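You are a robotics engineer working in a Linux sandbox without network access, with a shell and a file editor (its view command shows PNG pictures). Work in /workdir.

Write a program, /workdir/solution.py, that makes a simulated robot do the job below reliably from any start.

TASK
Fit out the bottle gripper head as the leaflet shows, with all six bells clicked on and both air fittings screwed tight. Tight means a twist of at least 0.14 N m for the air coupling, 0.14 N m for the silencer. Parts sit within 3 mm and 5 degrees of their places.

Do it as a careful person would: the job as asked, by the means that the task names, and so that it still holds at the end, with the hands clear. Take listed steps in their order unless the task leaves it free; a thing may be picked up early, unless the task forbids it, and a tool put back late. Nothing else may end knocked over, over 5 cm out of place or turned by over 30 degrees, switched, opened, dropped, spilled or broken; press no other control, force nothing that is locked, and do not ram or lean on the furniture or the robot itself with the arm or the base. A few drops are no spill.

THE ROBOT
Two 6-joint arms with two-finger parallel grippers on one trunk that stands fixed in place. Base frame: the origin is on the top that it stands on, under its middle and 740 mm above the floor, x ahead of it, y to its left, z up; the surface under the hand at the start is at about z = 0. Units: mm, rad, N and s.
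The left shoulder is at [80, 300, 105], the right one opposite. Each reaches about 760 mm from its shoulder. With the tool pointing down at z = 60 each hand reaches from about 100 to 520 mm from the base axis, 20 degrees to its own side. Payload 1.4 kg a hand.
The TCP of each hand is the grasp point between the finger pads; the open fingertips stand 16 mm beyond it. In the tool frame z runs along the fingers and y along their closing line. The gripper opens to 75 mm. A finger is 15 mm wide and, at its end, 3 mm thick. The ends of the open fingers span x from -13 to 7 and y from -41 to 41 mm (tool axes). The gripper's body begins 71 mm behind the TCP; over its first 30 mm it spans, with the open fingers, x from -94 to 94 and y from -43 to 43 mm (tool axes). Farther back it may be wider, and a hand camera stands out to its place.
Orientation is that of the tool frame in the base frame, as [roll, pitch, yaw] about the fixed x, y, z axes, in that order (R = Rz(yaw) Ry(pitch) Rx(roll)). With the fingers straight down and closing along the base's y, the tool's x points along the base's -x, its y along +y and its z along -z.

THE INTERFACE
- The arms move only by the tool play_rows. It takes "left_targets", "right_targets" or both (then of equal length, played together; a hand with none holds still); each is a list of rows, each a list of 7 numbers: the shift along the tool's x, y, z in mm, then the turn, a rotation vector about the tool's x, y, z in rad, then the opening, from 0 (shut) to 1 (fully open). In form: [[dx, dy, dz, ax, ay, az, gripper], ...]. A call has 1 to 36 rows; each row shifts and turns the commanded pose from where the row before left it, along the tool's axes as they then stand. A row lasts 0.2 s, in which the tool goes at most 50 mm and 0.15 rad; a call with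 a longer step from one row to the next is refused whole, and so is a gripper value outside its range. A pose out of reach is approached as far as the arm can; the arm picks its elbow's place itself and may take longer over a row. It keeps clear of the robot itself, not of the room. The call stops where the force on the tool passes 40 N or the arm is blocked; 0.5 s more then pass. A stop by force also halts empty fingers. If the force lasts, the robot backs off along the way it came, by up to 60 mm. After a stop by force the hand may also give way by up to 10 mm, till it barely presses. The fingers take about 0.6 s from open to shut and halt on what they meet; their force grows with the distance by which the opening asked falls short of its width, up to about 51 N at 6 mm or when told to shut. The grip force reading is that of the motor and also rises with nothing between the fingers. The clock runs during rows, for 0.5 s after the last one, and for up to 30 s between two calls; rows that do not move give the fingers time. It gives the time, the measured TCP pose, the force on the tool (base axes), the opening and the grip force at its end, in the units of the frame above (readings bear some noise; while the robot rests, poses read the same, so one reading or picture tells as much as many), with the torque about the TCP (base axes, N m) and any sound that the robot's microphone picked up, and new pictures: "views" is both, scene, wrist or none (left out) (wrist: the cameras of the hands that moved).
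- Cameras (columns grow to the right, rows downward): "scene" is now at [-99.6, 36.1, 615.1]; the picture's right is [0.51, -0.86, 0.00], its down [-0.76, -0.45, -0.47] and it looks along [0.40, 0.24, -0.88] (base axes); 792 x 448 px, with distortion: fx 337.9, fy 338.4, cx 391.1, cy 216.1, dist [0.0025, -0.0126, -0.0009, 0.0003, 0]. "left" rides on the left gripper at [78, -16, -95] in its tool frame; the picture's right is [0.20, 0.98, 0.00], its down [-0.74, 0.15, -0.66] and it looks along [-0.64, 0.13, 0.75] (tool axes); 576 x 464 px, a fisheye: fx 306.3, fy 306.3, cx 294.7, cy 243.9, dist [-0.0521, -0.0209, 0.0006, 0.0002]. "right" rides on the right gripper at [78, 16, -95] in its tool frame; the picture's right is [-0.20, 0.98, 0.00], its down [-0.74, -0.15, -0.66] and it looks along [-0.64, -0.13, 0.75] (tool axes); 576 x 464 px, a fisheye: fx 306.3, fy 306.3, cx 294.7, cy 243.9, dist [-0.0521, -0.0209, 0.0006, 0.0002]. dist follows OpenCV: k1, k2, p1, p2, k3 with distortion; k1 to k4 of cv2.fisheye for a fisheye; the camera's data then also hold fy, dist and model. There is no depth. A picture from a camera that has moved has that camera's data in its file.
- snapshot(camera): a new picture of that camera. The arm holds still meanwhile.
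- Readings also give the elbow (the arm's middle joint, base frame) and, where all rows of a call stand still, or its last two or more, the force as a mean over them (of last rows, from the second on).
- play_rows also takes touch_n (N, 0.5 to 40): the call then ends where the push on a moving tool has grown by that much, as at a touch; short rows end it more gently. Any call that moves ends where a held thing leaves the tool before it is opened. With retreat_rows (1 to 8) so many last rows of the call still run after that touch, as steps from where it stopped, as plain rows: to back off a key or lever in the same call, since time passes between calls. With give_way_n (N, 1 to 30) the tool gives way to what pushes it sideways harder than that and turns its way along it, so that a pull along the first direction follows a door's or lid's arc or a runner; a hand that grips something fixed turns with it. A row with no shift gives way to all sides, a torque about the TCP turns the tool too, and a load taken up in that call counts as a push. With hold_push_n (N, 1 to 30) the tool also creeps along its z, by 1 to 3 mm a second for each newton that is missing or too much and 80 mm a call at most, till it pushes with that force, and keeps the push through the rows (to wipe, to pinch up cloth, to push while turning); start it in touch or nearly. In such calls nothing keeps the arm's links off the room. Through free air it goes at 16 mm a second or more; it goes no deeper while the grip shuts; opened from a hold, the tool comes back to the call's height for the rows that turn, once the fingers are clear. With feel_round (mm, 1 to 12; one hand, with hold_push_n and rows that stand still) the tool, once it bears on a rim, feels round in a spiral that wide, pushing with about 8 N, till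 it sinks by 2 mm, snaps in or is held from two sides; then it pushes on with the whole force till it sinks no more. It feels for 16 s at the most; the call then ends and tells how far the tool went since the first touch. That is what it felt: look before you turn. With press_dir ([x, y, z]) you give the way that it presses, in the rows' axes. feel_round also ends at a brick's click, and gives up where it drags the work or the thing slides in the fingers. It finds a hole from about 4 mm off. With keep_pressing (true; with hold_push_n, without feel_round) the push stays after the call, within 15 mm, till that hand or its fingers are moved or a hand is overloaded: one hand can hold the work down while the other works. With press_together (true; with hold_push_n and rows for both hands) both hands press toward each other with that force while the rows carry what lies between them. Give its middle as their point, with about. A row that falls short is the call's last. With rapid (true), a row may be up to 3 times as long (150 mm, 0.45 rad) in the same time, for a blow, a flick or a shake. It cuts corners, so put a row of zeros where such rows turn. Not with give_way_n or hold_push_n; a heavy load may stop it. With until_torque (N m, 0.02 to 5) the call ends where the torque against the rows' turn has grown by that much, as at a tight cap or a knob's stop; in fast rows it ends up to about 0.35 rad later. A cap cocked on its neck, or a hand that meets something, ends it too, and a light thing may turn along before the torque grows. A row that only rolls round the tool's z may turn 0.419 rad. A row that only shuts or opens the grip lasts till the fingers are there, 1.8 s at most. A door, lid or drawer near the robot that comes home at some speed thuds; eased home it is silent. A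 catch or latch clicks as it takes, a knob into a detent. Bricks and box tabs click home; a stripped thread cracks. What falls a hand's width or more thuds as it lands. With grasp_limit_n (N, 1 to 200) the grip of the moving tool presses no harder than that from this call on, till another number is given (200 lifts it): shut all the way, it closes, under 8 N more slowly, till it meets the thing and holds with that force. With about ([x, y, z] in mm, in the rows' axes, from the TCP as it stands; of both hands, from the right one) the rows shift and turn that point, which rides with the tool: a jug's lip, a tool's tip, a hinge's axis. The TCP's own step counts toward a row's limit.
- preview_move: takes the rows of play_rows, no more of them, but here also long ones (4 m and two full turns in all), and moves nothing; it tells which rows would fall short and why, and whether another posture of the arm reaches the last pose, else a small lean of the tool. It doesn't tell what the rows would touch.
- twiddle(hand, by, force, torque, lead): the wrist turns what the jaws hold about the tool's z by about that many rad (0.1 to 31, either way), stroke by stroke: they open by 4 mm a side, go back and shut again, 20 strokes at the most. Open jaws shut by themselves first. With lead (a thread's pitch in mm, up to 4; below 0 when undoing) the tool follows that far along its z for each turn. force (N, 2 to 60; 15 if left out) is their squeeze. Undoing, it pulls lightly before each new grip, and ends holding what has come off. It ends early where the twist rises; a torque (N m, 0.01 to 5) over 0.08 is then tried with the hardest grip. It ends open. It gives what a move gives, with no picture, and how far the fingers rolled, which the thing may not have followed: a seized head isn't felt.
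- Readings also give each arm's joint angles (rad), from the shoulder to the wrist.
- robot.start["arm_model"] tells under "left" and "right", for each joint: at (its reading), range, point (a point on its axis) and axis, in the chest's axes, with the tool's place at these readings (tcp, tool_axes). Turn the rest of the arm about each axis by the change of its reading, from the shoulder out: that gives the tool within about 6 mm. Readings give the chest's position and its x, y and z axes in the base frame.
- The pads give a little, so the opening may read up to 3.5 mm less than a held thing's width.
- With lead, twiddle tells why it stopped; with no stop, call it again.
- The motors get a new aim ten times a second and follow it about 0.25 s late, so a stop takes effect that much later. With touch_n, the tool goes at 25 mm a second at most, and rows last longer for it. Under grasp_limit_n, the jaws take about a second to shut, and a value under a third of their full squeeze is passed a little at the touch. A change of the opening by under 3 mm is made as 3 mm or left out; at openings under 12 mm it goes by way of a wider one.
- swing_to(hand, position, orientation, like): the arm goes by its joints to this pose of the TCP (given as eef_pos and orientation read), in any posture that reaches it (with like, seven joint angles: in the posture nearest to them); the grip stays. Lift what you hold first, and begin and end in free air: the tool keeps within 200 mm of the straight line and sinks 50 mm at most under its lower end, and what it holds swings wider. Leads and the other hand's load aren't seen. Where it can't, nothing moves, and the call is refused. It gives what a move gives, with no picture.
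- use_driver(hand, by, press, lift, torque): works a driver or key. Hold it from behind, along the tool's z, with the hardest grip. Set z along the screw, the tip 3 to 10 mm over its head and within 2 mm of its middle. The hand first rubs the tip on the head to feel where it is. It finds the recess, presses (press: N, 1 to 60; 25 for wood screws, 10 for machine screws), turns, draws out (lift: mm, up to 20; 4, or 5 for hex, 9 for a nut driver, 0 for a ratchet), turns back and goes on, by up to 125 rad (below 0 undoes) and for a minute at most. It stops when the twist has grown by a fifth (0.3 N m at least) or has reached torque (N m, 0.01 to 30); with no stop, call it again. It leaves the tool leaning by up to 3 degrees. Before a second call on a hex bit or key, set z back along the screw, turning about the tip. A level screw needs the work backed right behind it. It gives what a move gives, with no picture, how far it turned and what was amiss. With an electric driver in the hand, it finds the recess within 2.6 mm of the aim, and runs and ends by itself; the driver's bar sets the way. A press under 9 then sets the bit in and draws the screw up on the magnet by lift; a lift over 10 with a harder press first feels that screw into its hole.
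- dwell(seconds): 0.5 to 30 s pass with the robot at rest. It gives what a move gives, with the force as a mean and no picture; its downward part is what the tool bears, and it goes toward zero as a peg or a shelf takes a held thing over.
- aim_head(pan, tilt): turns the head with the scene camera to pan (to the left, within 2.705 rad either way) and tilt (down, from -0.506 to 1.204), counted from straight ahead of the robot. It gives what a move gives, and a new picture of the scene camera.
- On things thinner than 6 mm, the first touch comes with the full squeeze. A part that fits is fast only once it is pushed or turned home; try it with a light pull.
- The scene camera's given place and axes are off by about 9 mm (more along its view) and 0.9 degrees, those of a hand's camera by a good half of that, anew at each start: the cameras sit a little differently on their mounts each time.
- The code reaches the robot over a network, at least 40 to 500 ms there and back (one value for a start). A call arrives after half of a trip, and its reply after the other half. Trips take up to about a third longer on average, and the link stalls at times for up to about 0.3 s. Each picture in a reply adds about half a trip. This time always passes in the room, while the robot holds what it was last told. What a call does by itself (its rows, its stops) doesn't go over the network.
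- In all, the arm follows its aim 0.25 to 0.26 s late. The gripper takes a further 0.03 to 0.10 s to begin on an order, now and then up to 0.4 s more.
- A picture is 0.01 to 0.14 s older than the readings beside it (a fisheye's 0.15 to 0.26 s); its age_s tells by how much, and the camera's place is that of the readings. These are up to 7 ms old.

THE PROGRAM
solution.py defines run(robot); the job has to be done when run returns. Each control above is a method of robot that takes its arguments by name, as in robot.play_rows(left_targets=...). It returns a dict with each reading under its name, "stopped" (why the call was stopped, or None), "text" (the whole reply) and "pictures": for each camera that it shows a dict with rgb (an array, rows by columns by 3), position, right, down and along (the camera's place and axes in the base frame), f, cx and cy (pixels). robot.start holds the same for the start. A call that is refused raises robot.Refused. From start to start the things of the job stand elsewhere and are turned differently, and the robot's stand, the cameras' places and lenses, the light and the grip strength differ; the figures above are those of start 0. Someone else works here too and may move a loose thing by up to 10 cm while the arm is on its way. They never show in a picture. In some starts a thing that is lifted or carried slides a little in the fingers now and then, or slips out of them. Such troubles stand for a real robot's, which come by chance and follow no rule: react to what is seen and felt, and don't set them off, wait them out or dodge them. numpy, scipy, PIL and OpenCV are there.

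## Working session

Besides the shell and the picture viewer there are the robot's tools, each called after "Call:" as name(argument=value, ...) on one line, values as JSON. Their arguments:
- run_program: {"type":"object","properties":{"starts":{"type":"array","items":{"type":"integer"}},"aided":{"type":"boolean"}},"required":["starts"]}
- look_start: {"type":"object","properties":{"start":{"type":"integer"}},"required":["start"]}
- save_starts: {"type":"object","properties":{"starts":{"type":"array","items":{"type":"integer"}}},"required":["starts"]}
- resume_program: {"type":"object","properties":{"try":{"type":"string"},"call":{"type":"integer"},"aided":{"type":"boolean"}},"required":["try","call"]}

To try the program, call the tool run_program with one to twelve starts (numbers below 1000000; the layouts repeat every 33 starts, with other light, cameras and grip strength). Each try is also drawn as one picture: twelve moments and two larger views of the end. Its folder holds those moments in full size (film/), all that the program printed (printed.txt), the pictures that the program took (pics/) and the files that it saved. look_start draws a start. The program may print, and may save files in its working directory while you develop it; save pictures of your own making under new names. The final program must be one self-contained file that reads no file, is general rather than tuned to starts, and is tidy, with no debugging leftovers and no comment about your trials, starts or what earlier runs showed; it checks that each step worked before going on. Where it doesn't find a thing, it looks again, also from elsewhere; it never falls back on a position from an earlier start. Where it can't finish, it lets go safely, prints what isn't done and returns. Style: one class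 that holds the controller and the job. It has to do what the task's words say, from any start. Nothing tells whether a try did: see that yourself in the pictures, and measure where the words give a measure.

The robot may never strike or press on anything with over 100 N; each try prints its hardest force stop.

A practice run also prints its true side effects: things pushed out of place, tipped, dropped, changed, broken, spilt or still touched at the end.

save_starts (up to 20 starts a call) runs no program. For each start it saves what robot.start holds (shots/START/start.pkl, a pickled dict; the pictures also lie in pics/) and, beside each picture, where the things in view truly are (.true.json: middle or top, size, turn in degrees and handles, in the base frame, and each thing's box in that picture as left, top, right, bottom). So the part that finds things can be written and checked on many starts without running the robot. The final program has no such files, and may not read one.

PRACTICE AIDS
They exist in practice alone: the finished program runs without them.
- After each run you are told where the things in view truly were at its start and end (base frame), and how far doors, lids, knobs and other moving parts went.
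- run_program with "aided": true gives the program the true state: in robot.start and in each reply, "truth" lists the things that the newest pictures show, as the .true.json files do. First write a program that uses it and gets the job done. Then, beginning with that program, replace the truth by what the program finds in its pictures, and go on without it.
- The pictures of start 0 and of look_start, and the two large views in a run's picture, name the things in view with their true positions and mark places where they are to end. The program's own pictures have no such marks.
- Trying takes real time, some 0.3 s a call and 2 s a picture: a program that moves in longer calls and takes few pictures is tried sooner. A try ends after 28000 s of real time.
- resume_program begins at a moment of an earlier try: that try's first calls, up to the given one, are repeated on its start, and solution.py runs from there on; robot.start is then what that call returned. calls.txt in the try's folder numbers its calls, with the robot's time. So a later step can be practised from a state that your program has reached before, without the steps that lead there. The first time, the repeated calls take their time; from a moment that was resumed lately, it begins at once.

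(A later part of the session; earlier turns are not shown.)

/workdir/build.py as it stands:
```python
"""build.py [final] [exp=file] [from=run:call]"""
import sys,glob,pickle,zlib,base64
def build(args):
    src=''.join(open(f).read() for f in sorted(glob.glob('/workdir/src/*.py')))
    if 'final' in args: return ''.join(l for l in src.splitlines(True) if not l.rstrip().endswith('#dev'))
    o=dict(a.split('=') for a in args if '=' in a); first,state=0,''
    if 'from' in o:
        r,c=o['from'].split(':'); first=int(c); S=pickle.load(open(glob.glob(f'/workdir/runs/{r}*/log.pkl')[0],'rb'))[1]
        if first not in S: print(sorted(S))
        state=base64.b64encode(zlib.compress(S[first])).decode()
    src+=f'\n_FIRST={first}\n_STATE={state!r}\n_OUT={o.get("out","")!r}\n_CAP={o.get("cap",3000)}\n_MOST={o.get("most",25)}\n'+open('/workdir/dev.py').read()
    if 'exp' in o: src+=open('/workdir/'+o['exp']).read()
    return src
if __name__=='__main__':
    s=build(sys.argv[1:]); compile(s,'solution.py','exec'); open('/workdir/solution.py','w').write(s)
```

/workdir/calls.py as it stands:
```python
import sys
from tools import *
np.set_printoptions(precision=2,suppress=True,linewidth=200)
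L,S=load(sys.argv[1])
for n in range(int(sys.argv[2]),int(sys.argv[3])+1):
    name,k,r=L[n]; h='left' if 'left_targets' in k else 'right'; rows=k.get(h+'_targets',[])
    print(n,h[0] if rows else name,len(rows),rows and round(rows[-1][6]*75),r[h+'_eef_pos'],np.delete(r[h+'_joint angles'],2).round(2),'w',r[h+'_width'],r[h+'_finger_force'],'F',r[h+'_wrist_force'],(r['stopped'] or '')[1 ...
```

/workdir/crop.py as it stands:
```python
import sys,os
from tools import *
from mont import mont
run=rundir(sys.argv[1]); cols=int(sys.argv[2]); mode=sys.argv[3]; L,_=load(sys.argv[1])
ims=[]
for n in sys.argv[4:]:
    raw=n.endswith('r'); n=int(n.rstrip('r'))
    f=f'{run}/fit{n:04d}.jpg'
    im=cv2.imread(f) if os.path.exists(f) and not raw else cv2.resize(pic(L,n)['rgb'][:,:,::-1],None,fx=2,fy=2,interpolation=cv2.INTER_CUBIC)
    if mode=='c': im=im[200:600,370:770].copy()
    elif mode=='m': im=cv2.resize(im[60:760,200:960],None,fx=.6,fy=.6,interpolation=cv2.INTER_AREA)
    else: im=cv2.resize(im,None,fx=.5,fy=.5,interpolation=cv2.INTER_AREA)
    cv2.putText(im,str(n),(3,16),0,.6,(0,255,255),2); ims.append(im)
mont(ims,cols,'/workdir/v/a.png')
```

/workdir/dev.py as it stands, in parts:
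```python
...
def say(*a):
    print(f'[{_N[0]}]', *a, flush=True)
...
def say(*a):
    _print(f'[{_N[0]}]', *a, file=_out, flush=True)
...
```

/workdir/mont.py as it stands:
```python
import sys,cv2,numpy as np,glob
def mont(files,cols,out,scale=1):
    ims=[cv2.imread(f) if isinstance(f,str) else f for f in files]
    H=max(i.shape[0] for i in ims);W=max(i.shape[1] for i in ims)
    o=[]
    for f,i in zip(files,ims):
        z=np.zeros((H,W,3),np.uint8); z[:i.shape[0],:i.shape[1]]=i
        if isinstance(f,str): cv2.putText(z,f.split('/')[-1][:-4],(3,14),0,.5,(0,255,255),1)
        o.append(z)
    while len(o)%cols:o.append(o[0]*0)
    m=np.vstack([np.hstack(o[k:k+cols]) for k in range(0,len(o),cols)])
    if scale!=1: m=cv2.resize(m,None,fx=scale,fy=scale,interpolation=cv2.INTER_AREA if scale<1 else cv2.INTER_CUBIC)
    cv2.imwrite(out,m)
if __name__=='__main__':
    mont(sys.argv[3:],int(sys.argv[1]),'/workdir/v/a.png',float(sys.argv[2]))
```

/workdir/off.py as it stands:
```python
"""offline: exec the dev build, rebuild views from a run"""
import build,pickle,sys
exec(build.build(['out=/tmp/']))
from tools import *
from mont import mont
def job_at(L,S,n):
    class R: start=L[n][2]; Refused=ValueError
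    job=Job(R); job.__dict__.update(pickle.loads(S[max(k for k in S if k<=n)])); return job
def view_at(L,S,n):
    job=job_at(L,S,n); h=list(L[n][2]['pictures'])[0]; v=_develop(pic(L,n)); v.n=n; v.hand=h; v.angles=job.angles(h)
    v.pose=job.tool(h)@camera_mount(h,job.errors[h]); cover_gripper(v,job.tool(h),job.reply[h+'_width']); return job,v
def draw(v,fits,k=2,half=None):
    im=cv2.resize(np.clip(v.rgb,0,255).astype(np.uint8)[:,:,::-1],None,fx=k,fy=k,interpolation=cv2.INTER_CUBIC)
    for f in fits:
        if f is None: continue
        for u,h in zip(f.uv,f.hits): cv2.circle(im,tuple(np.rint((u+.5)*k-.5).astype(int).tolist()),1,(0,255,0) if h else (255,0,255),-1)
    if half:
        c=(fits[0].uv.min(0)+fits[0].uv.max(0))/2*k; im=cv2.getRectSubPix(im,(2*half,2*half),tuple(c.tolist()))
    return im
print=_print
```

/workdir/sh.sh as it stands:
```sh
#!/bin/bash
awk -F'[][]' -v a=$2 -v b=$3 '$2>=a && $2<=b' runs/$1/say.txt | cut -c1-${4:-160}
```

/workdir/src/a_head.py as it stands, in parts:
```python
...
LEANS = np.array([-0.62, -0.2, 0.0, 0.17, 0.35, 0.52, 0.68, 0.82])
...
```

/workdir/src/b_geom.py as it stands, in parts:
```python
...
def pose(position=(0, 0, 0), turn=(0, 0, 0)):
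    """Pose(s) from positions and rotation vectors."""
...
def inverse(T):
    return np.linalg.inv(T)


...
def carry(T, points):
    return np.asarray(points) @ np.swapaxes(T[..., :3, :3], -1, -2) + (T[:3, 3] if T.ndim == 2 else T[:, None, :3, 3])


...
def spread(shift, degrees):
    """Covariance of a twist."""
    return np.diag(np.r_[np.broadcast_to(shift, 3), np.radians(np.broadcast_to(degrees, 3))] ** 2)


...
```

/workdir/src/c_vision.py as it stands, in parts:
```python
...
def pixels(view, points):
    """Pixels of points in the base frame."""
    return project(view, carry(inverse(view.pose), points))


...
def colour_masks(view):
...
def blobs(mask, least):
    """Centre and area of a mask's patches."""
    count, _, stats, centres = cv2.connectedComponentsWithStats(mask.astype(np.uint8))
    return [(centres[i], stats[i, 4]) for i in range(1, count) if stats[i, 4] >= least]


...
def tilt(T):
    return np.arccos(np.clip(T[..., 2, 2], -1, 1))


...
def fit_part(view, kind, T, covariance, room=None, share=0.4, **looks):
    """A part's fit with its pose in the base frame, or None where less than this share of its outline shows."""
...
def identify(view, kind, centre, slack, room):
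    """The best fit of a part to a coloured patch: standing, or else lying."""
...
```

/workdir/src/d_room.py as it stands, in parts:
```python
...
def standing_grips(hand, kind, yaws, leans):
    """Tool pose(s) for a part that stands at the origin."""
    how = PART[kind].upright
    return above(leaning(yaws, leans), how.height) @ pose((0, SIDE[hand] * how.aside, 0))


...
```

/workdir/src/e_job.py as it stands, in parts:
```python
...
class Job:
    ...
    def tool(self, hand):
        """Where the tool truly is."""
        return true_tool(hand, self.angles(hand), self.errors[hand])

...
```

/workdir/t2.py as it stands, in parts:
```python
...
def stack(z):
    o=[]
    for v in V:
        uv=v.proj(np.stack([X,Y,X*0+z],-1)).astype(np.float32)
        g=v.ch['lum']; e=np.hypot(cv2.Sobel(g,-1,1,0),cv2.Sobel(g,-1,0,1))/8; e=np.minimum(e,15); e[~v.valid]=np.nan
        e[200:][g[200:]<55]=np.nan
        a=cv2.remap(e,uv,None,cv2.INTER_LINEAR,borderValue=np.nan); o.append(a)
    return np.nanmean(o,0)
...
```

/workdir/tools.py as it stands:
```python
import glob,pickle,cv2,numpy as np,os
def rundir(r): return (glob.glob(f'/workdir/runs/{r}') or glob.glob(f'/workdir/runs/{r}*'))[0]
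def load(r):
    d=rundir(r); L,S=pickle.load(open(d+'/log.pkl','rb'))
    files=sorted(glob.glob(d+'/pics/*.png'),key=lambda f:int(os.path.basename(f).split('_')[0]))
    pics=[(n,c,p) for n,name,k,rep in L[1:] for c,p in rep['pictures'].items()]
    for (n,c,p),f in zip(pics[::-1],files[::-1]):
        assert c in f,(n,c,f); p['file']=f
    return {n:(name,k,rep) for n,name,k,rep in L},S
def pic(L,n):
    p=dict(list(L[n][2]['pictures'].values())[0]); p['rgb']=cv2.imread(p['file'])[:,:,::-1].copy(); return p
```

```bash
cd /workdir && for d in runs/018_*; do echo "== $d"; grep -E '!!|heard|NOT SEATED' $d/say.txt | cut -c1-110; done; rm -f v/a.png; python3 crop.py 018_start0 2 f 378 420 424 432
```

```text
== runs/018_start0
[373] !! Trying again: a move was stopped: stopped in row 5 (left hand): the held thing left the tool; the com
[610] !! Trying again: a move was stopped: stopped in row 6 (left hand): the held thing left the tool; the com
[683] !! The head is fitted out.
== runs/018_start1
[617] !! The head is fitted out.
== runs/018_start12
[616] !! The head is fitted out.
== runs/018_start19
[439] heard: thud
[439] !! Trying again: a swing was stopped: stopped in row 11 (left hand): the held thing left the tool; the c
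[490] !! Trying again: a move was stopped: stopped in row 4 (left hand): the held thing left the tool; the com
[677] !! The head is fitted out.
== runs/018_start2
[627] !! Trying again: a silencer does not go in
[710] !! The head is fitted out.
== runs/018_start21
[667] !! The head is fitted out.
== runs/018_start22
[500] !! Trying again: a bell does not come down to the table
[749] !! The head is fitted out.
== runs/018_start27
[148] !! Trying again: the fingers missed a pin
[161] !! Trying again: the fingers missed a pin
[174] !! Trying again: the fingers missed a pin
[188] !! Trying again: the fingers missed a pin
[201] !! Trying again: the fingers missed a pin
[214] !! Trying again: the fingers missed a pin
[228] !! Trying again: the fingers missed a pin
[241] !! Trying again: the fingers missed a pin
[254] !! Trying again: the fingers missed a pin
[255] !! Traceback (most recent call last):
== runs/018_start5
[635] !! The head is fitted out.
== runs/018_start6
[586] heard: thud
[586] !! Trying again: a swing was stopped: stopped in row 8 (left hand): the held thing left the tool; the co
[674] !! The head is fitted out.
== runs/018_start7
[227]   NOT SEATED? sleeve True
[237] !! Trying again: the fingers missed a sleeve
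[250] !! Trying again: the fingers missed a sleeve
[263] !! Trying again: the fingers missed a sleeve
[276] !! Trying again: the fingers missed a sleeve
[289] !! Trying again: the fingers missed a sleeve
[302] !! Trying again: the fingers missed a sleeve
[315] !! Trying again: the fingers missed a sleeve
[328] !! Trying again: the fingers missed a sleeve
[341] !! Trying again: the fingers missed a sleeve
[342] !! Traceback (most recent call last):
== runs/018_start8
[143] !! Trying again: a pin does not come down to the table
[447] !! Trying again: a coupling does not come down to the table
[634] !! The head is fitted out.
```

View /workdir/v/a.png

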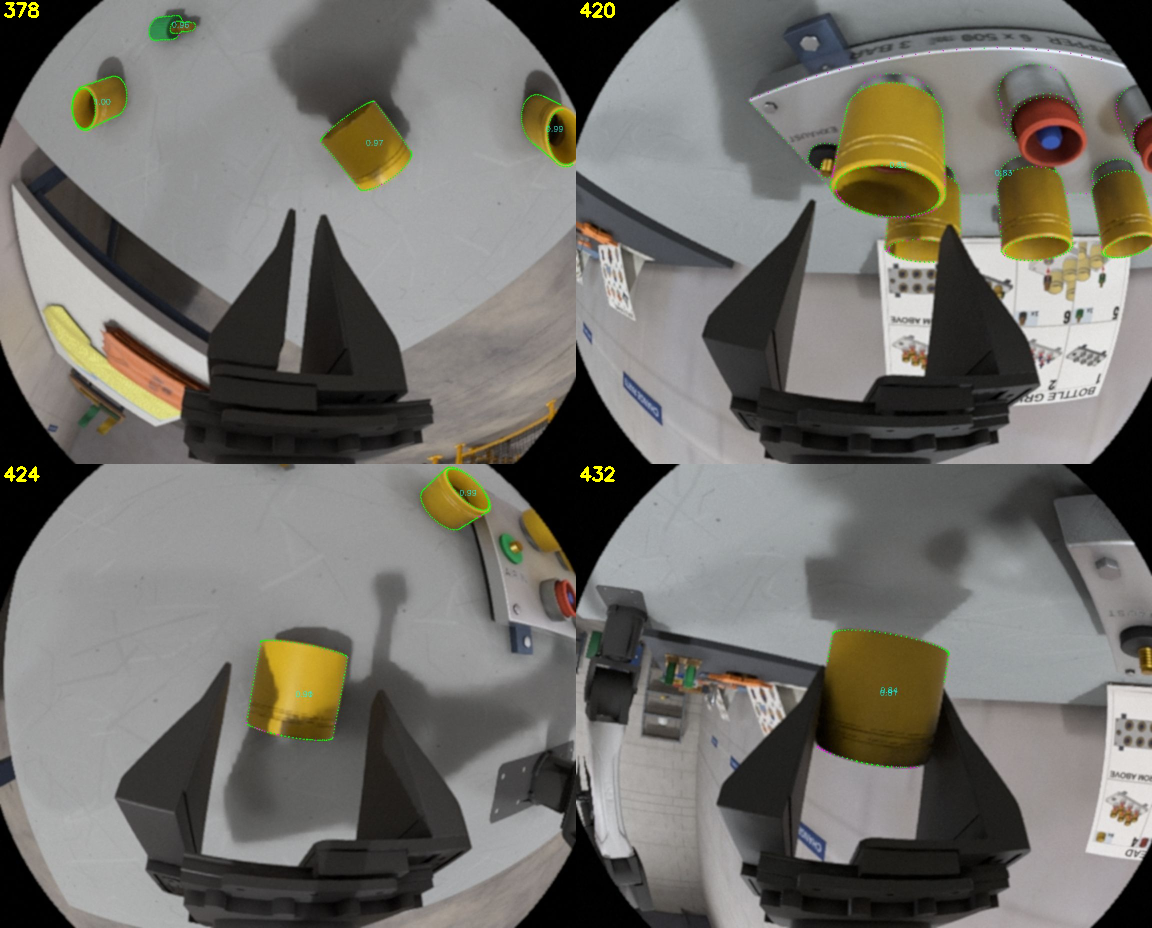

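```bash
cd /workdir && cat tools.py | head -40; cat > w1.py <<'E'
exec(open('off.py').read())
L,S=load('018_start0')
ims=[]
def unwrap(v,T,r=26.6):
    eye=carry(inverse(T),v.pose[:3,3]); a0=np.arctan2(eye[1],eye[0])
    a=a0+np.linspace(-.9,.9,90); z=np.arange(-2,52,.25)
    P=np.stack(np.broadcast_arrays(r*np.cos(a)[None],r*np.sin(a)[None],z[:,None]),-1)
    uv=pixels(v,carry(T,P.reshape(-1,3))).reshape(len(z),len(a),2).astype(np.float32)
    return z,cv2.remap(v.rgb,uv,None,cv2.INTER_CUBIC)
for n in (378,424):
    job,v=view_at(L,S,n)
    for c,area in blobs(colour_masks(v)['bell'],1500):
        f=identify(v,'bell',c,8,None)
        if f and f.score>.8:
            z,im=unwrap(v,f.pose); g=im[...,:2].mean((1,2)); d=g-cv2.GaussianBlur(g[:,None],(0,0),8)[:,0]
            print(n,f.score,f.pose[:3,3],np.degrees(tilt(f.pose)),[(z[i],round(float(d[i]),1)) for i in range(1,len(z)-1) if d[i]<d[i-1] and d[i]<d[i+1] and d[i]<-1.2])
            ims.append(cv2.resize(np.clip(im,0,255).astype(np.uint8)[::-1,:,::-1],(270,432)))
mont(ims,5,'/workdir/v/a.png')
E
rm -f v/a.png; python3 w1.py
```

```text
import glob,pickle,cv2,numpy as np,os
def rundir(r): return (glob.glob(f'/workdir/runs/{r}') or glob.glob(f'/workdir/runs/{r}*'))[0]
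def load(r):
    d=rundir(r); L,S=pickle.load(open(d+'/log.pkl','rb'))
    files=sorted(glob.glob(d+'/pics/*.png'),key=lambda f:int(os.path.basename(f).split('_')[0]))
    pics=[(n,c,p) for n,name,k,rep in L[1:] for c,p in rep['pictures'].items()]
    for (n,c,p),f in zip(pics[::-1],files[::-1]):
        assert c in f,(n,c,f); p['file']=f
    return {n:(name,k,rep) for n,name,k,rep in L},S
def pic(L,n):
    p=dict(list(L[n][2]['pictures'].values())[0]); p['rgb']=cv2.imread(p['file'])[:,:,::-1].copy(); return p
378 1.0 [449.71 726.77   0.23] 0.13121348598078433 [(np.float64(1.75), -3.0), (np.float64(32.25), -1.4), (np.float64(46.0), -6.6)]
378 0.9928057553956835 [ 77.96 460.53   0.32] 0.25980692299045965 [(np.float64(1.75), -2.4), (np.float64(35.25), -1.5), (np.float64(39.5), -1.5), (np.float64(46.0), -6.7)]
378 0.8435036496350365 [209.84 599.11  27.74] 90.29395868104994 [(np.float64(37.5), -11.7), (np.float64(41.5), -10.0)]
424 0.9858490566037735 [361.58 445.75   0.37] 0.198395103668299 [(np.float64(1.75), -2.1), (np.float64(33.0), -2.2), (np.float64(37.75), -2.7), (np.float64(43.0), -2.5), (np.float64(46.25), -6.0)]
```

View /workdir/v/a.png

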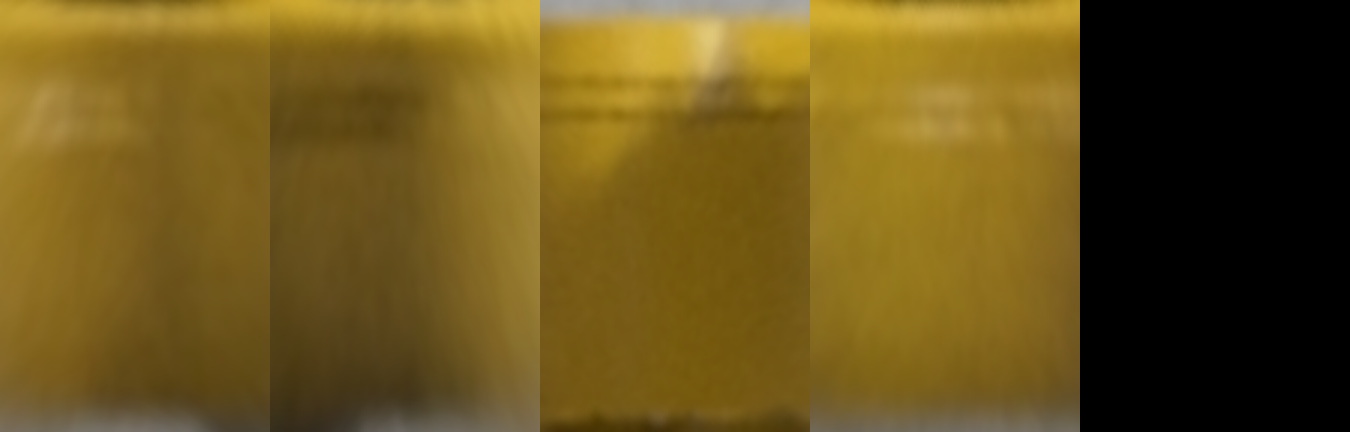

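```bash
cd /workdir && cat > w2.py <<'E'
import os; os.environ['OMP_NUM_THREADS']=os.environ['OPENBLAS_NUM_THREADS']='1'
exec(open('off.py').read())
import re
def grooves(v,T):
    eye=carry(inverse(T),v.pose[:3,3]); a=np.arctan2(eye[1],eye[0])+np.linspace(-.8,.8,40); z=np.arange(3,47.1,.25)
    P=np.stack(np.broadcast_arrays(26.6*np.cos(a),26.6*np.sin(a),z[:,None]),-1)
    uv=pixels(v,carry(T,P.reshape(-1,3))).reshape(len(z),len(a),2).astype(np.float32)
    g=np.log(np.maximum(cv2.remap(v.rgb,uv,None,cv2.INTER_CUBIC)[...,:2].sum(-1),1))
    g=cv2.blur(g,(7,1))
    wave=np.exp(2j*np.pi*z/4)
    out=[]
    for c in (39.5,10.5):
        w=np.maximum(1-((z-c)/5.5)**2,0)**2; k=w*wave; 
        B=np.vander(z-c,3)*w[:,None]; k=k-B@np.linalg.solve(np.vander(z-c,3).T@B,np.vander(z-c,3).T@k)
        out.append(np.median(abs(k@g))/w.sum()*1000)
    return out,uv
for s in sys.argv[1:]:
    L,S=load('018_start'+s); txt=open(rundir('018_start'+s)+'/say.txt').read().splitlines(); kind=None; res=[]
    for l in txt:
        m=re.match(r'\[(\d+)\] (\w+) (left|right) cost',l)
        if m: kind=m[2]
        m=re.match(r'\[(\d+)\]   (held|pick)',l)
        if m and kind=='bell':
            n=int(m[1]); job,v=view_at(L,S,n); h=v.hand
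            if m[2]=='held':
                best=None
                for lean in LEANS[1:-1]:
                    T=job.tool(h)@inverse(standing_grips(h,'bell',0.,lean))
                    f=fit_part(v,'bell',T,spread([3,3,3],[5,5,2]))
                    if f and (not best or f.score>best.score): best=f
                f=best
            else:
                c=max(blobs(colour_masks(v)['bell'],300),key=lambda b:b[1])[0]; f=identify(v,'bell',c,8,None)
            if f and f.score>.7:
                (a,b),uv=grooves(v,f.pose); res.append(f'{n}{m[2][0]}:{a:.1f}/{b:.1f}')
    print(s,' '.join(res),flush=True)
E
(timeout 550 python3 w2.py 0 1 2 5 > /tmp/o1 &  timeout 550 python3 w2.py 6 8 12 19 21 22 > /tmp/o2; wait); cat /tmp/o1 /tmp/o2
```

```text
0 326p:11.3/0.9 334h:43.8/1.1 347p:10.7/1.2 355h:52.9/1.0 368p:20.2/2.0 381p:17.1/1.6 389h:51.8/0.8 402p:33.5/1.3 411h:28.5/1.1 424p:0.7/23.6 440p:14.2/1.1 470h:42.2/0.8
1 272p:120.5/2.9 280h:61.9/2.0 293p:16.9/1.8 301h:71.5/1.5 328p:45.0/1.3 336h:48.9/1.1 355p:42.5/2.9 363h:58.7/1.5 376p:14.2/3.0 384h:43.2/1.4 397p:41.0/3.2 406h:38.7/2.4 414p:38.2/3.6 422h:58.7/1.5
2 331p:9.0/0.5 339h:33.8/0.6 352p:6.0/0.6 361h:37.6/0.8 374p:9.2/0.7 395p:5.0/0.6 416p:4.6/0.7 439p:7.2/0.8 447h:6.1/0.6
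5 288p:9.8/1.4 296h:47.7/1.0 319h:12.8/0.7 336p:37.0/2.2 344h:70.9/2.2 359p:35.4/1.6 367h:38.0/2.0 382p:10.5/1.7 403p:14.7/2.0 411h:47.5/2.1
6 270h:22.0/0.9 285p:14.0/1.2 294h:11.9/0.9 324p:27.4/1.7 332h:48.8/1.9 347p:12.5/1.0 370p:7.8/1.0 392p:9.4/1.3
8 295p:32.8/1.1 303h:64.2/1.2 317p:57.9/1.6 325h:61.2/1.8 338p:15.6/1.8 346h:61.4/2.1 359p:11.0/1.7 367h:70.7/0.9 380p:31.1/3.1 388h:58.9/1.5 401p:15.4/2.0 409h:41.8/2.5 417p:43.7/2.1 425h:52.3/1.4
12 253p:29.4/1.1 261h:42.1/1.1 274p:17.4/0.8 282h:52.3/1.6 296p:19.8/1.1 304h:27.0/1.1 330p:35.1/1.6 338h:66.9/1.1 357p:15.0/1.6 365h:13.0/1.5 379p:31.2/1.3 387h:73.9/1.8 396p:10.5/1.2
19 328p:11.5/2.4 336h:67.0/1.0 349p:18.3/1.7 357h:52.9/1.3 378h:49.0/0.9 391p:37.4/1.4 399h:62.3/1.0 412p:61.6/2.1 420h:51.1/1.1 433p:13.7/2.1 446p:47.6/2.0 454h:37.8/1.9 456h:42.6/0.8
21 330p:13.0/0.7 338h:27.2/1.1 353p:15.9/0.7 375p:18.2/0.6 383h:42.2/0.9 399p:36.0/1.1 407h:48.0/1.0 427p:25.1/1.7 435h:23.5/1.0 450p:53.7/1.4 458h:40.7/0.6 467p:15.8/1.0 475h:35.1/0.9
22 361p:20.5/1.6 369h:45.5/0.9 384p:24.4/0.9 392h:58.0/0.9 407p:36.2/1.8 415h:57.1/1.1 442p:47.3/4.7 450h:30.0/0.6 474h:47.0/0.8 489p:2.1/0.5 497h:19.1/0.5 506h:20.9/0.4 514p:76.5/1.3 522h:53.6/1.1 531p:23.2/0.6 539h:34.7/0.9
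```

```bash
cd /workdir && ./sh.sh 018_start8 136 150 150; ./sh.sh 018_start8 444 456 150; ./sh.sh 018_start22 496 510 150; echo; python3 calls.py 018_start8 140 144;  python3 calls.py 018_start8 444 448; python3 calls.py 018_start22 497 501; grep -h " down off" runs/018*/say.txt | awk '{print}' | cut -c1-120 | head -50
```

```text
[136]   grip 12.2 53.5 [-2.38  0.12  0.38]
[141]   held [0.67, 0.87] [ 2.02  0.51 -1.56  0.13 -5.67 -0.09]
[143]    down off [-0.5 -0.6 54.5] [-0.2 -0.1  0. ] F [0.4, 0.7, -0.1] Mz 0.01 w 12.2 53.8  
[143] !! Trying again: a pin does not come down to the table
[149]   held [0.94, 0.92] [ 0.12  0.08 -0.12  0.11  0.15 -0.07]
[445]   held [0.5, 0.58] [ 0.09  0.16 -1.08 -0.1  -0.21 -0.24]
[447]    down off [-0.5  0.7 10.5] [ 0.4  0.  -0. ] F [0.5, -0.2, 0.2] Mz -0.01 w 25.8 54.0  
[447] !! Trying again: a coupling does not come down to the table
[453]   held [0.55, 0.58] [-0.03  0.02  0.29 -0.    0.07 -0.  ]
[455]    down off [0.3 0.8 0.9] [ 0.4 -0.3 -0.1] F [-0.5, -0.4, 3.0] Mz 0.05 w 25.8 54.2  
[497]   held [0.72, 0.74] [-0.47 -0.31  0.65 -0.04 -0.08 -0.01]
[500]    down off [-247.4  -23.3   58.8] [  -4.3   -0.4 -105.1] F [0.1, -0.2, -0.3] Mz -0.02 w 52.6 55.8  
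[500] !! Trying again: a bell does not come down to the table
[506]   held [0.8, 0.81] [-0.1  -0.02  0.01  0.02  0.11  0.  ]
[508]    down off [ 0.5 -0.2  4.7] [ 0.1 -0.4 -0.1] F [0.9, 2.5, -0.5] Mz -0.02 w 52.6 55.8  T
[510] bell left cost 0.1 [-106.  112.    0.] 0 -> [140.  40.  44.] lean 9 t 747.8

140 r 4 0 [168.8, -114.6, 92.8] [ 1.03 -0.73  2.52  0.66  1.56  0.01] w 12.2 53.5 F [0.6, 0.8, 0.6]  
141 r 1 0 [168.8, -114.6, 92.7] [ 1.03 -0.73  2.52  0.66  1.56  0.01] w 12.2 53.7 F [-0.2, 0.0, 0.7]  
142 r 4 0 [168.7, -114.0, 92.5] [ 1.03 -0.73  2.52  0.65  1.56  0.01] w 12.2 53.9 F [-1.4, -0.2, 1.2]  
143 r 15 0 [168.6, -114.0, 92.4] [ 1.03 -0.73  2.52  0.65  1.56  0.01] w 12.2 53.8 F [0.4, 0.7, -0.1]  
144 r 2 0 [168.6, -114.0, 92.3] [ 1.03 -0.73  2.52  0.65  1.56  0.01] w 12.2 53.8 F [-0.3, -0.2, 0.8]  
444 l 4 0 [172.7, -4.3, 81.5] [ 1.57  0.53  1.56  1.4   2.08 -0.98] w 25.8 54.0 F [-0.6, 1.6, -0.9]  
445 l 1 0 [172.8, -4.4, 81.5] [ 1.57  0.53  1.56  1.4   2.08 -0.98] w 25.8 53.8 F [-1.0, 1.3, -0.1]  
446 l 5 0 [169.8, -4.2, 32.9] [ 1.57  0.61  1.65  1.25  2.06 -0.98] w 25.8 53.7 F [0.4, 0.9, 0.8]  
447 l 4 0 [169.7, -4.3, 32.7] [ 1.57  0.61  1.65  1.25  2.06 -0.98] w 25.8 54.0 F [0.5, -0.2, 0.2]  
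448 l 2 0 [169.7, -4.3, 32.6] [ 1.57  0.61  1.65  1.25  2.06 -0.98] w 25.8 54.4 F [0.4, 0.5, -0.3]  
497 l 1 0 [-135.5, 12.8, 107.4] [ 2.28  0.48  1.32  1.39  1.66 -0.56] w 52.6 55.9 F [-0.3, -0.3, -1.0]  
498 l 19 0 [-135.6, 12.7, 107.4] [ 2.28  0.48  1.32  1.39  1.66 -0.56] w 52.6 55.8 F [-0.2, -0.4, -0.3]  
499 l 36 0 [-135.6, 12.7, 107.5] [ 2.28  0.48  1.32  1.39  1.66 -0.56] w 52.6 55.3 F [-0.3, -1.0, -0.8]  
500 l 30 0 [-135.6, 12.7, 107.5] [ 2.28  0.48  1.32  1.39  1.66 -0.56] w 52.6 55.8 F [0.1, -0.2, -0.3]  
501 l 2 0 [-135.6, 12.7, 107.5] [ 2.28  0.48  1.32  1.39  1.66 -0.56] w 52.6 55.5 F [0.0, -0.2, -0.7]  
[147]    down off [1.9 3.2 0.8] [ 0.9 -0.3 -0.3] F [-0.1, 1.1, -0.7] Mz 0.01 w 12.6 51.3  T
[261]    down off [-0.6 -0.6  2. ] [-0.2 -0.  -0. ] F [0.6, 0.5, 1.2] Mz 0.04 w 4.2 50.7  T
[300]    down off [-0.8  0.1  1. ] [-0.1 -0.  -0.1] F [-0.2, -2.5, -0.1] Mz -0.01 w 4.2 50.9  T
[434]    down off [ 1.2 -2.1  0.3] [-0.5 -0.3 -0.3] F [-0.7, 0.2, 1.8] Mz 0.0 w 53.1 51.5  
[492]    down off [ 0.6 -1.3 -0.1] [-0.6 -0.3 -0. ] F [-0.8, 0.6, 3.6] Mz 0.03 w 25.9 50.7  
[583]    down off [-0.7  0.6 -0.4] [-0.1  0.  -0. ] F [0.1, 0.6, 0.9] Mz 0.0 w 25.9 51.2  T
[599]    down off [ 1.  -1.8 -1.3] [-0.3 -0.3 -0.2] F [-0.8, 1.9, 2.0] Mz 0.01 w 25.6 51.2  
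[130]    down off [ 1.9 -2.6  1.4] [-0.5 -0.2 -0.1] F [0.8, -1.2, 1.5] Mz 0.0 w 12.5 54.3  T
[408]    down off [ 0.7 -1.9  0.7] [-0.7 -0.3  0.2] F [-0.9, 1.2, 3.9] Mz 0.0 w 53.1 54.4  
[445]    down off [ 0.9 -1.6  0.1] [-0.3 -0.   0.1] F [-0.7, 0.7, 1.5] Mz -0.05 w 25.7 54.5  
[532]    down off [0.5 1.5 0.7] [ 0.8 -0.1 -0.4] F [0.0, 0.1, 2.5] Mz 0.02 w 26.1 53.8  
[389]    down off [0.8 0.3 0.7] [-0.1  0.   0.1] F [0.1, 0.6, 0.7] Mz 0.0 w 52.8 50.6  T
[428]    down off [-0.7  1.1 -1.5] [ 0.5  0.4 -0.1] F [-0.9, 1.7, 1.5] Mz 0.02 w 26.0 50.8  
[522]    down off [ 0.1  0.2 -0. ] [-0.2 -0.1  0.1] F [-0.4, 0.4, 0.8] Mz -0.02 w 45.2 51.5  T
[538]    down off [-0.7  0.  -1.6] [ 0.3  0.  -0.2] F [-0.2, 0.2, 0.1] Mz 0.0 w 26.0 50.7  
[130]    down off [0.1 0.2 2.5] [0.2 0.2 0.2] F [-0.9, 0.2, 0.3] Mz -0.03 w 12.5 51.9  T
[166]    down off [ 0.4 -0.1  3.9] [-0.   0.   0.1] F [-1.3, 0.3, 1.0] Mz 0.0 w 12.5 52.0  T
[302]    down off [0.  0.7 0.9] [0.1 0.  0. ] F [-0.6, -2.3, 3.4] Mz -0.01 w 6.0 51.2  T
[479]    down off [ 0.1 -0.1 -0.4] [-0.   0.  -0.1] F [-0.7, 0.8, -0.4] Mz -0.01 w 26.0 52.6  T
[509]    down off [-0.6 -0.1 -0.5] [-0.2  0.4 -0.3] F [-1.2, -0.7, 1.4] Mz 0.04 w 25.5 52.1  
[599]    down off [-0.4  0.1 -1.3] [-0.1  0.4 -0.3] F [-0.3, -1.5, 2.5] Mz -0.01 w 26.0 52.1  
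[125]    down off [0.2 0.4 1. ] [ 0.2 -0.   0.2] F [-1.1, -0.9, 0.2] Mz -0.02 w 12.5 55.4  T
[166]    down off [1.9 0.9 1. ] [ 0.5 -0.2 -0.2] F [-1.3, -0.1, -0.6] Mz 0.0 w 12.8 55.1  T
[471]    down off [ 0.6 -1.1 -1. ] [-0.4 -0.1  0.2] F [-0.6, 0.8, 2.4] Mz 0.0 w 26.1 54.6  
[577]    down off [-0.6 -1.  -1.8] [-0.3  0.4 -0. ] F [-2.0, -2.1, 3.8] Mz -0.01 w 25.8 54.3  
[593]    down off [ 2.3 -3.1 -1.1] [-0.8 -0.4  0.2] F [-0.3, -1.3, 2.8] Mz 0.0 w 25.5 54.8  
[635]    down off [ 0.7 -0.8 -2.4] [ 0.1  0.1 -0. ] F [0.8, -1.7, 3.8] Mz 0.02 w 25.5 55.4  
[101]    down off [ 1.2 -1.1  1.4] [-0.2 -0.3  0.2] F [-0.6, 0.9, -0.1] Mz 0.02 w 12.7 50.0  T
[140]    down off [ 2.1 -0.9  0.4] [-0.4 -0.6  0.2] F [-0.9, 1.0, 5.0] Mz -0.02 w 12.5 50.4  
[175]    down off [ 2.  -1.3  0.1] [-0.4 -0.8 -0.1] F [-0.7, 0.2, 2.8] Mz 0.02 w 12.7 50.5  
[305]    down off [ 2.3 -0.3  0.5] [-0.4 -0.9 -0.4] F [-1.2, 0.8, 4.1] Mz -0.02 w 23.2 6.9  
[460]    down off [-0.2 -0.4  0.2] [-0.2  0.1  0.3] F [-0.4, 1.4, -1.1] Mz 0.03 w 52.9 49.6  T
[500]    down off [-2.3 -0.1  0. ] [0.3 0.8 0.3] F [0.2, 0.2, 4.0] Mz -0.03 w 25.9 50.0  
[584]    down off [ 0.5  1.  -0.7] [ 0.3  0.  -0.2] F [-0.5, -0.5, 2.6] Mz -0.01 w 26.0 50.0  
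[97]    down off [ 2.7 -1.7  2.2] [-0.4 -0.6 -0.2] F [-0.3, 0.0, -1.1] Mz -0.01 w 12.5 56.4  T
[132]    down off [ 5.  -1.8  5.9] [-0.7 -1.9 -0.2] F [0.5, -0.3, -2.0] Mz -0.02 w 12.5 56.1  T
[169]    down off [ 2.9 -1.2  0.4] [-0.3 -0.7 -0.2] F [-2.6, 0.8, 3.0] Mz -0.02 w 12.5 56.0  
[263]    down off [ 1.6 -1.1  1.5] [-0.2 -0.8  0.2] F [0.0, -0.8, -0.5] Mz 0.0 w 23.0 7.5  T
[298]    down off [ 1.3 -0.9  1.1] [-0.  -0.5 -0.2] F [-1.6, 0.2, 4.0] Mz 0.02 w 21.8 10.2  
[336]    down off [ 0.9  0.8 -1.3] [ 0.3  0.1 -0.1] F [0.4, 0.1, 0.1] Mz 0.02 w 23.0 8.7  
[500]    down off [-247.4  -23.3   58.8] [  -4.3   -0.4 -105.1] F [0.1, -0.2, -0.3] Mz -0.02 w 52.6 55.8  
[508]    down off [ 0.5 -0.2  4.7] [ 0.1 -0.4 -0.1] F [0.9, 2.5, -0.5] Mz -0.02 w 52.6 55.8  T
[524]    down off [0.5 0.5 0.6] [ 0.  -0.1 -0. ] F [-0.3, 0.8, -0.4] Mz -0.05 w 52.6 55.9  T
[564]    down off [0.4 2.9 0.3] [ 0.9  0.2 -0.3] F [0.2, -0.9, 1.9] Mz 0.03 w 25.9 56.0  
[651]    down off [ 0.4  0.5 -1.3] [ 0.4  0.2 -0.2] F [0.5, -0.2, 2.8] Mz 0.0 w 25.9 55.7  T
[667]    down off [-0.2  0.3 -1.3] [-0.2  0.2  0.1] F [-1.1, 0.1, 1.0] Mz 0.01 w 25.7 56.5  
[117]    down off [ 2.1 -1.2  2.4] [-0.4 -0.9 -0.2] F [1.7, 0.2, 0.4] Mz -0.01 w 12.5 53.1  T
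[142]    down off [ 0.  -0.   4.2] [ 0.  -0.2  0.1] F [-1.2, -0.1, 0.7] Mz -0.02 w 12.6 54.0  T
[433]    down off [ 0.2 -0.  -1.7] [0.  0.  0.2] F [-0.4, 0.0, 0.9] Mz 0.01 w 26.0 54.3  
[449]    down off [ 0.2 -0.2 -1.3] [-0.2 -0.1  0. ] F [-0.3, 0.5, 1.2] Mz -0.01 w 25.4 54.2  
```

```bash
cd /workdir && python3 - <<'E'
from tools import *
for r,ns in (('018_start8',(142,446,447)),('018_start22',(495,496,498))):
    L,S=load(r)
    for n in ns:
        t=L[n][2]['text']; print(r,n,[l[:330] for l in t.splitlines() if not l.startswith(('left_','right_','chest','head','time'))])
E
```

```text
018_start8 142 ["right hand out of reach, approached as far as the arm can: row 1 (row 1: the arm would meet the robot's body; short by 13.0 mm and 0.0 rad)", "right joints allow a turn about the tool's z of: [2.269, 0.0]"]
018_start8 446 ["left joints allow a turn about the tool's z of: [0.0, -1.92]"]
018_start8 447 ["left hand out of reach, approached as far as the arm can: row 2 (row 2: the arm would meet the robot's body; short by 3.0 mm and 0.0 rad)", "left joints allow a turn about the tool's z of: [0.0, -1.745]"]
018_start22 495 ["left hand out of reach, approached as far as the arm can: row 1 (row 1: the arm would meet the robot's body; short by 25.0 mm and 0.07 rad)", "left joints allow a turn about the tool's z of: [0.175, 0.0]"]
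018_start22 496 ["left hand out of reach, approached as far as the arm can: row 1 (row 1: the arm would meet the robot's body; short by 20.0 mm and 0.14 rad)", "left joints allow a turn about the tool's z of: [0.175, 0.0]"]
018_start22 498 ["left hand out of reach, approached as far as the arm can: row 1 (row 1: the arm would meet the robot's body; short by 15.0 mm and 0.105 rad)", "left joints allow a turn about the tool's z of: [0.175, 0.0]"]
```

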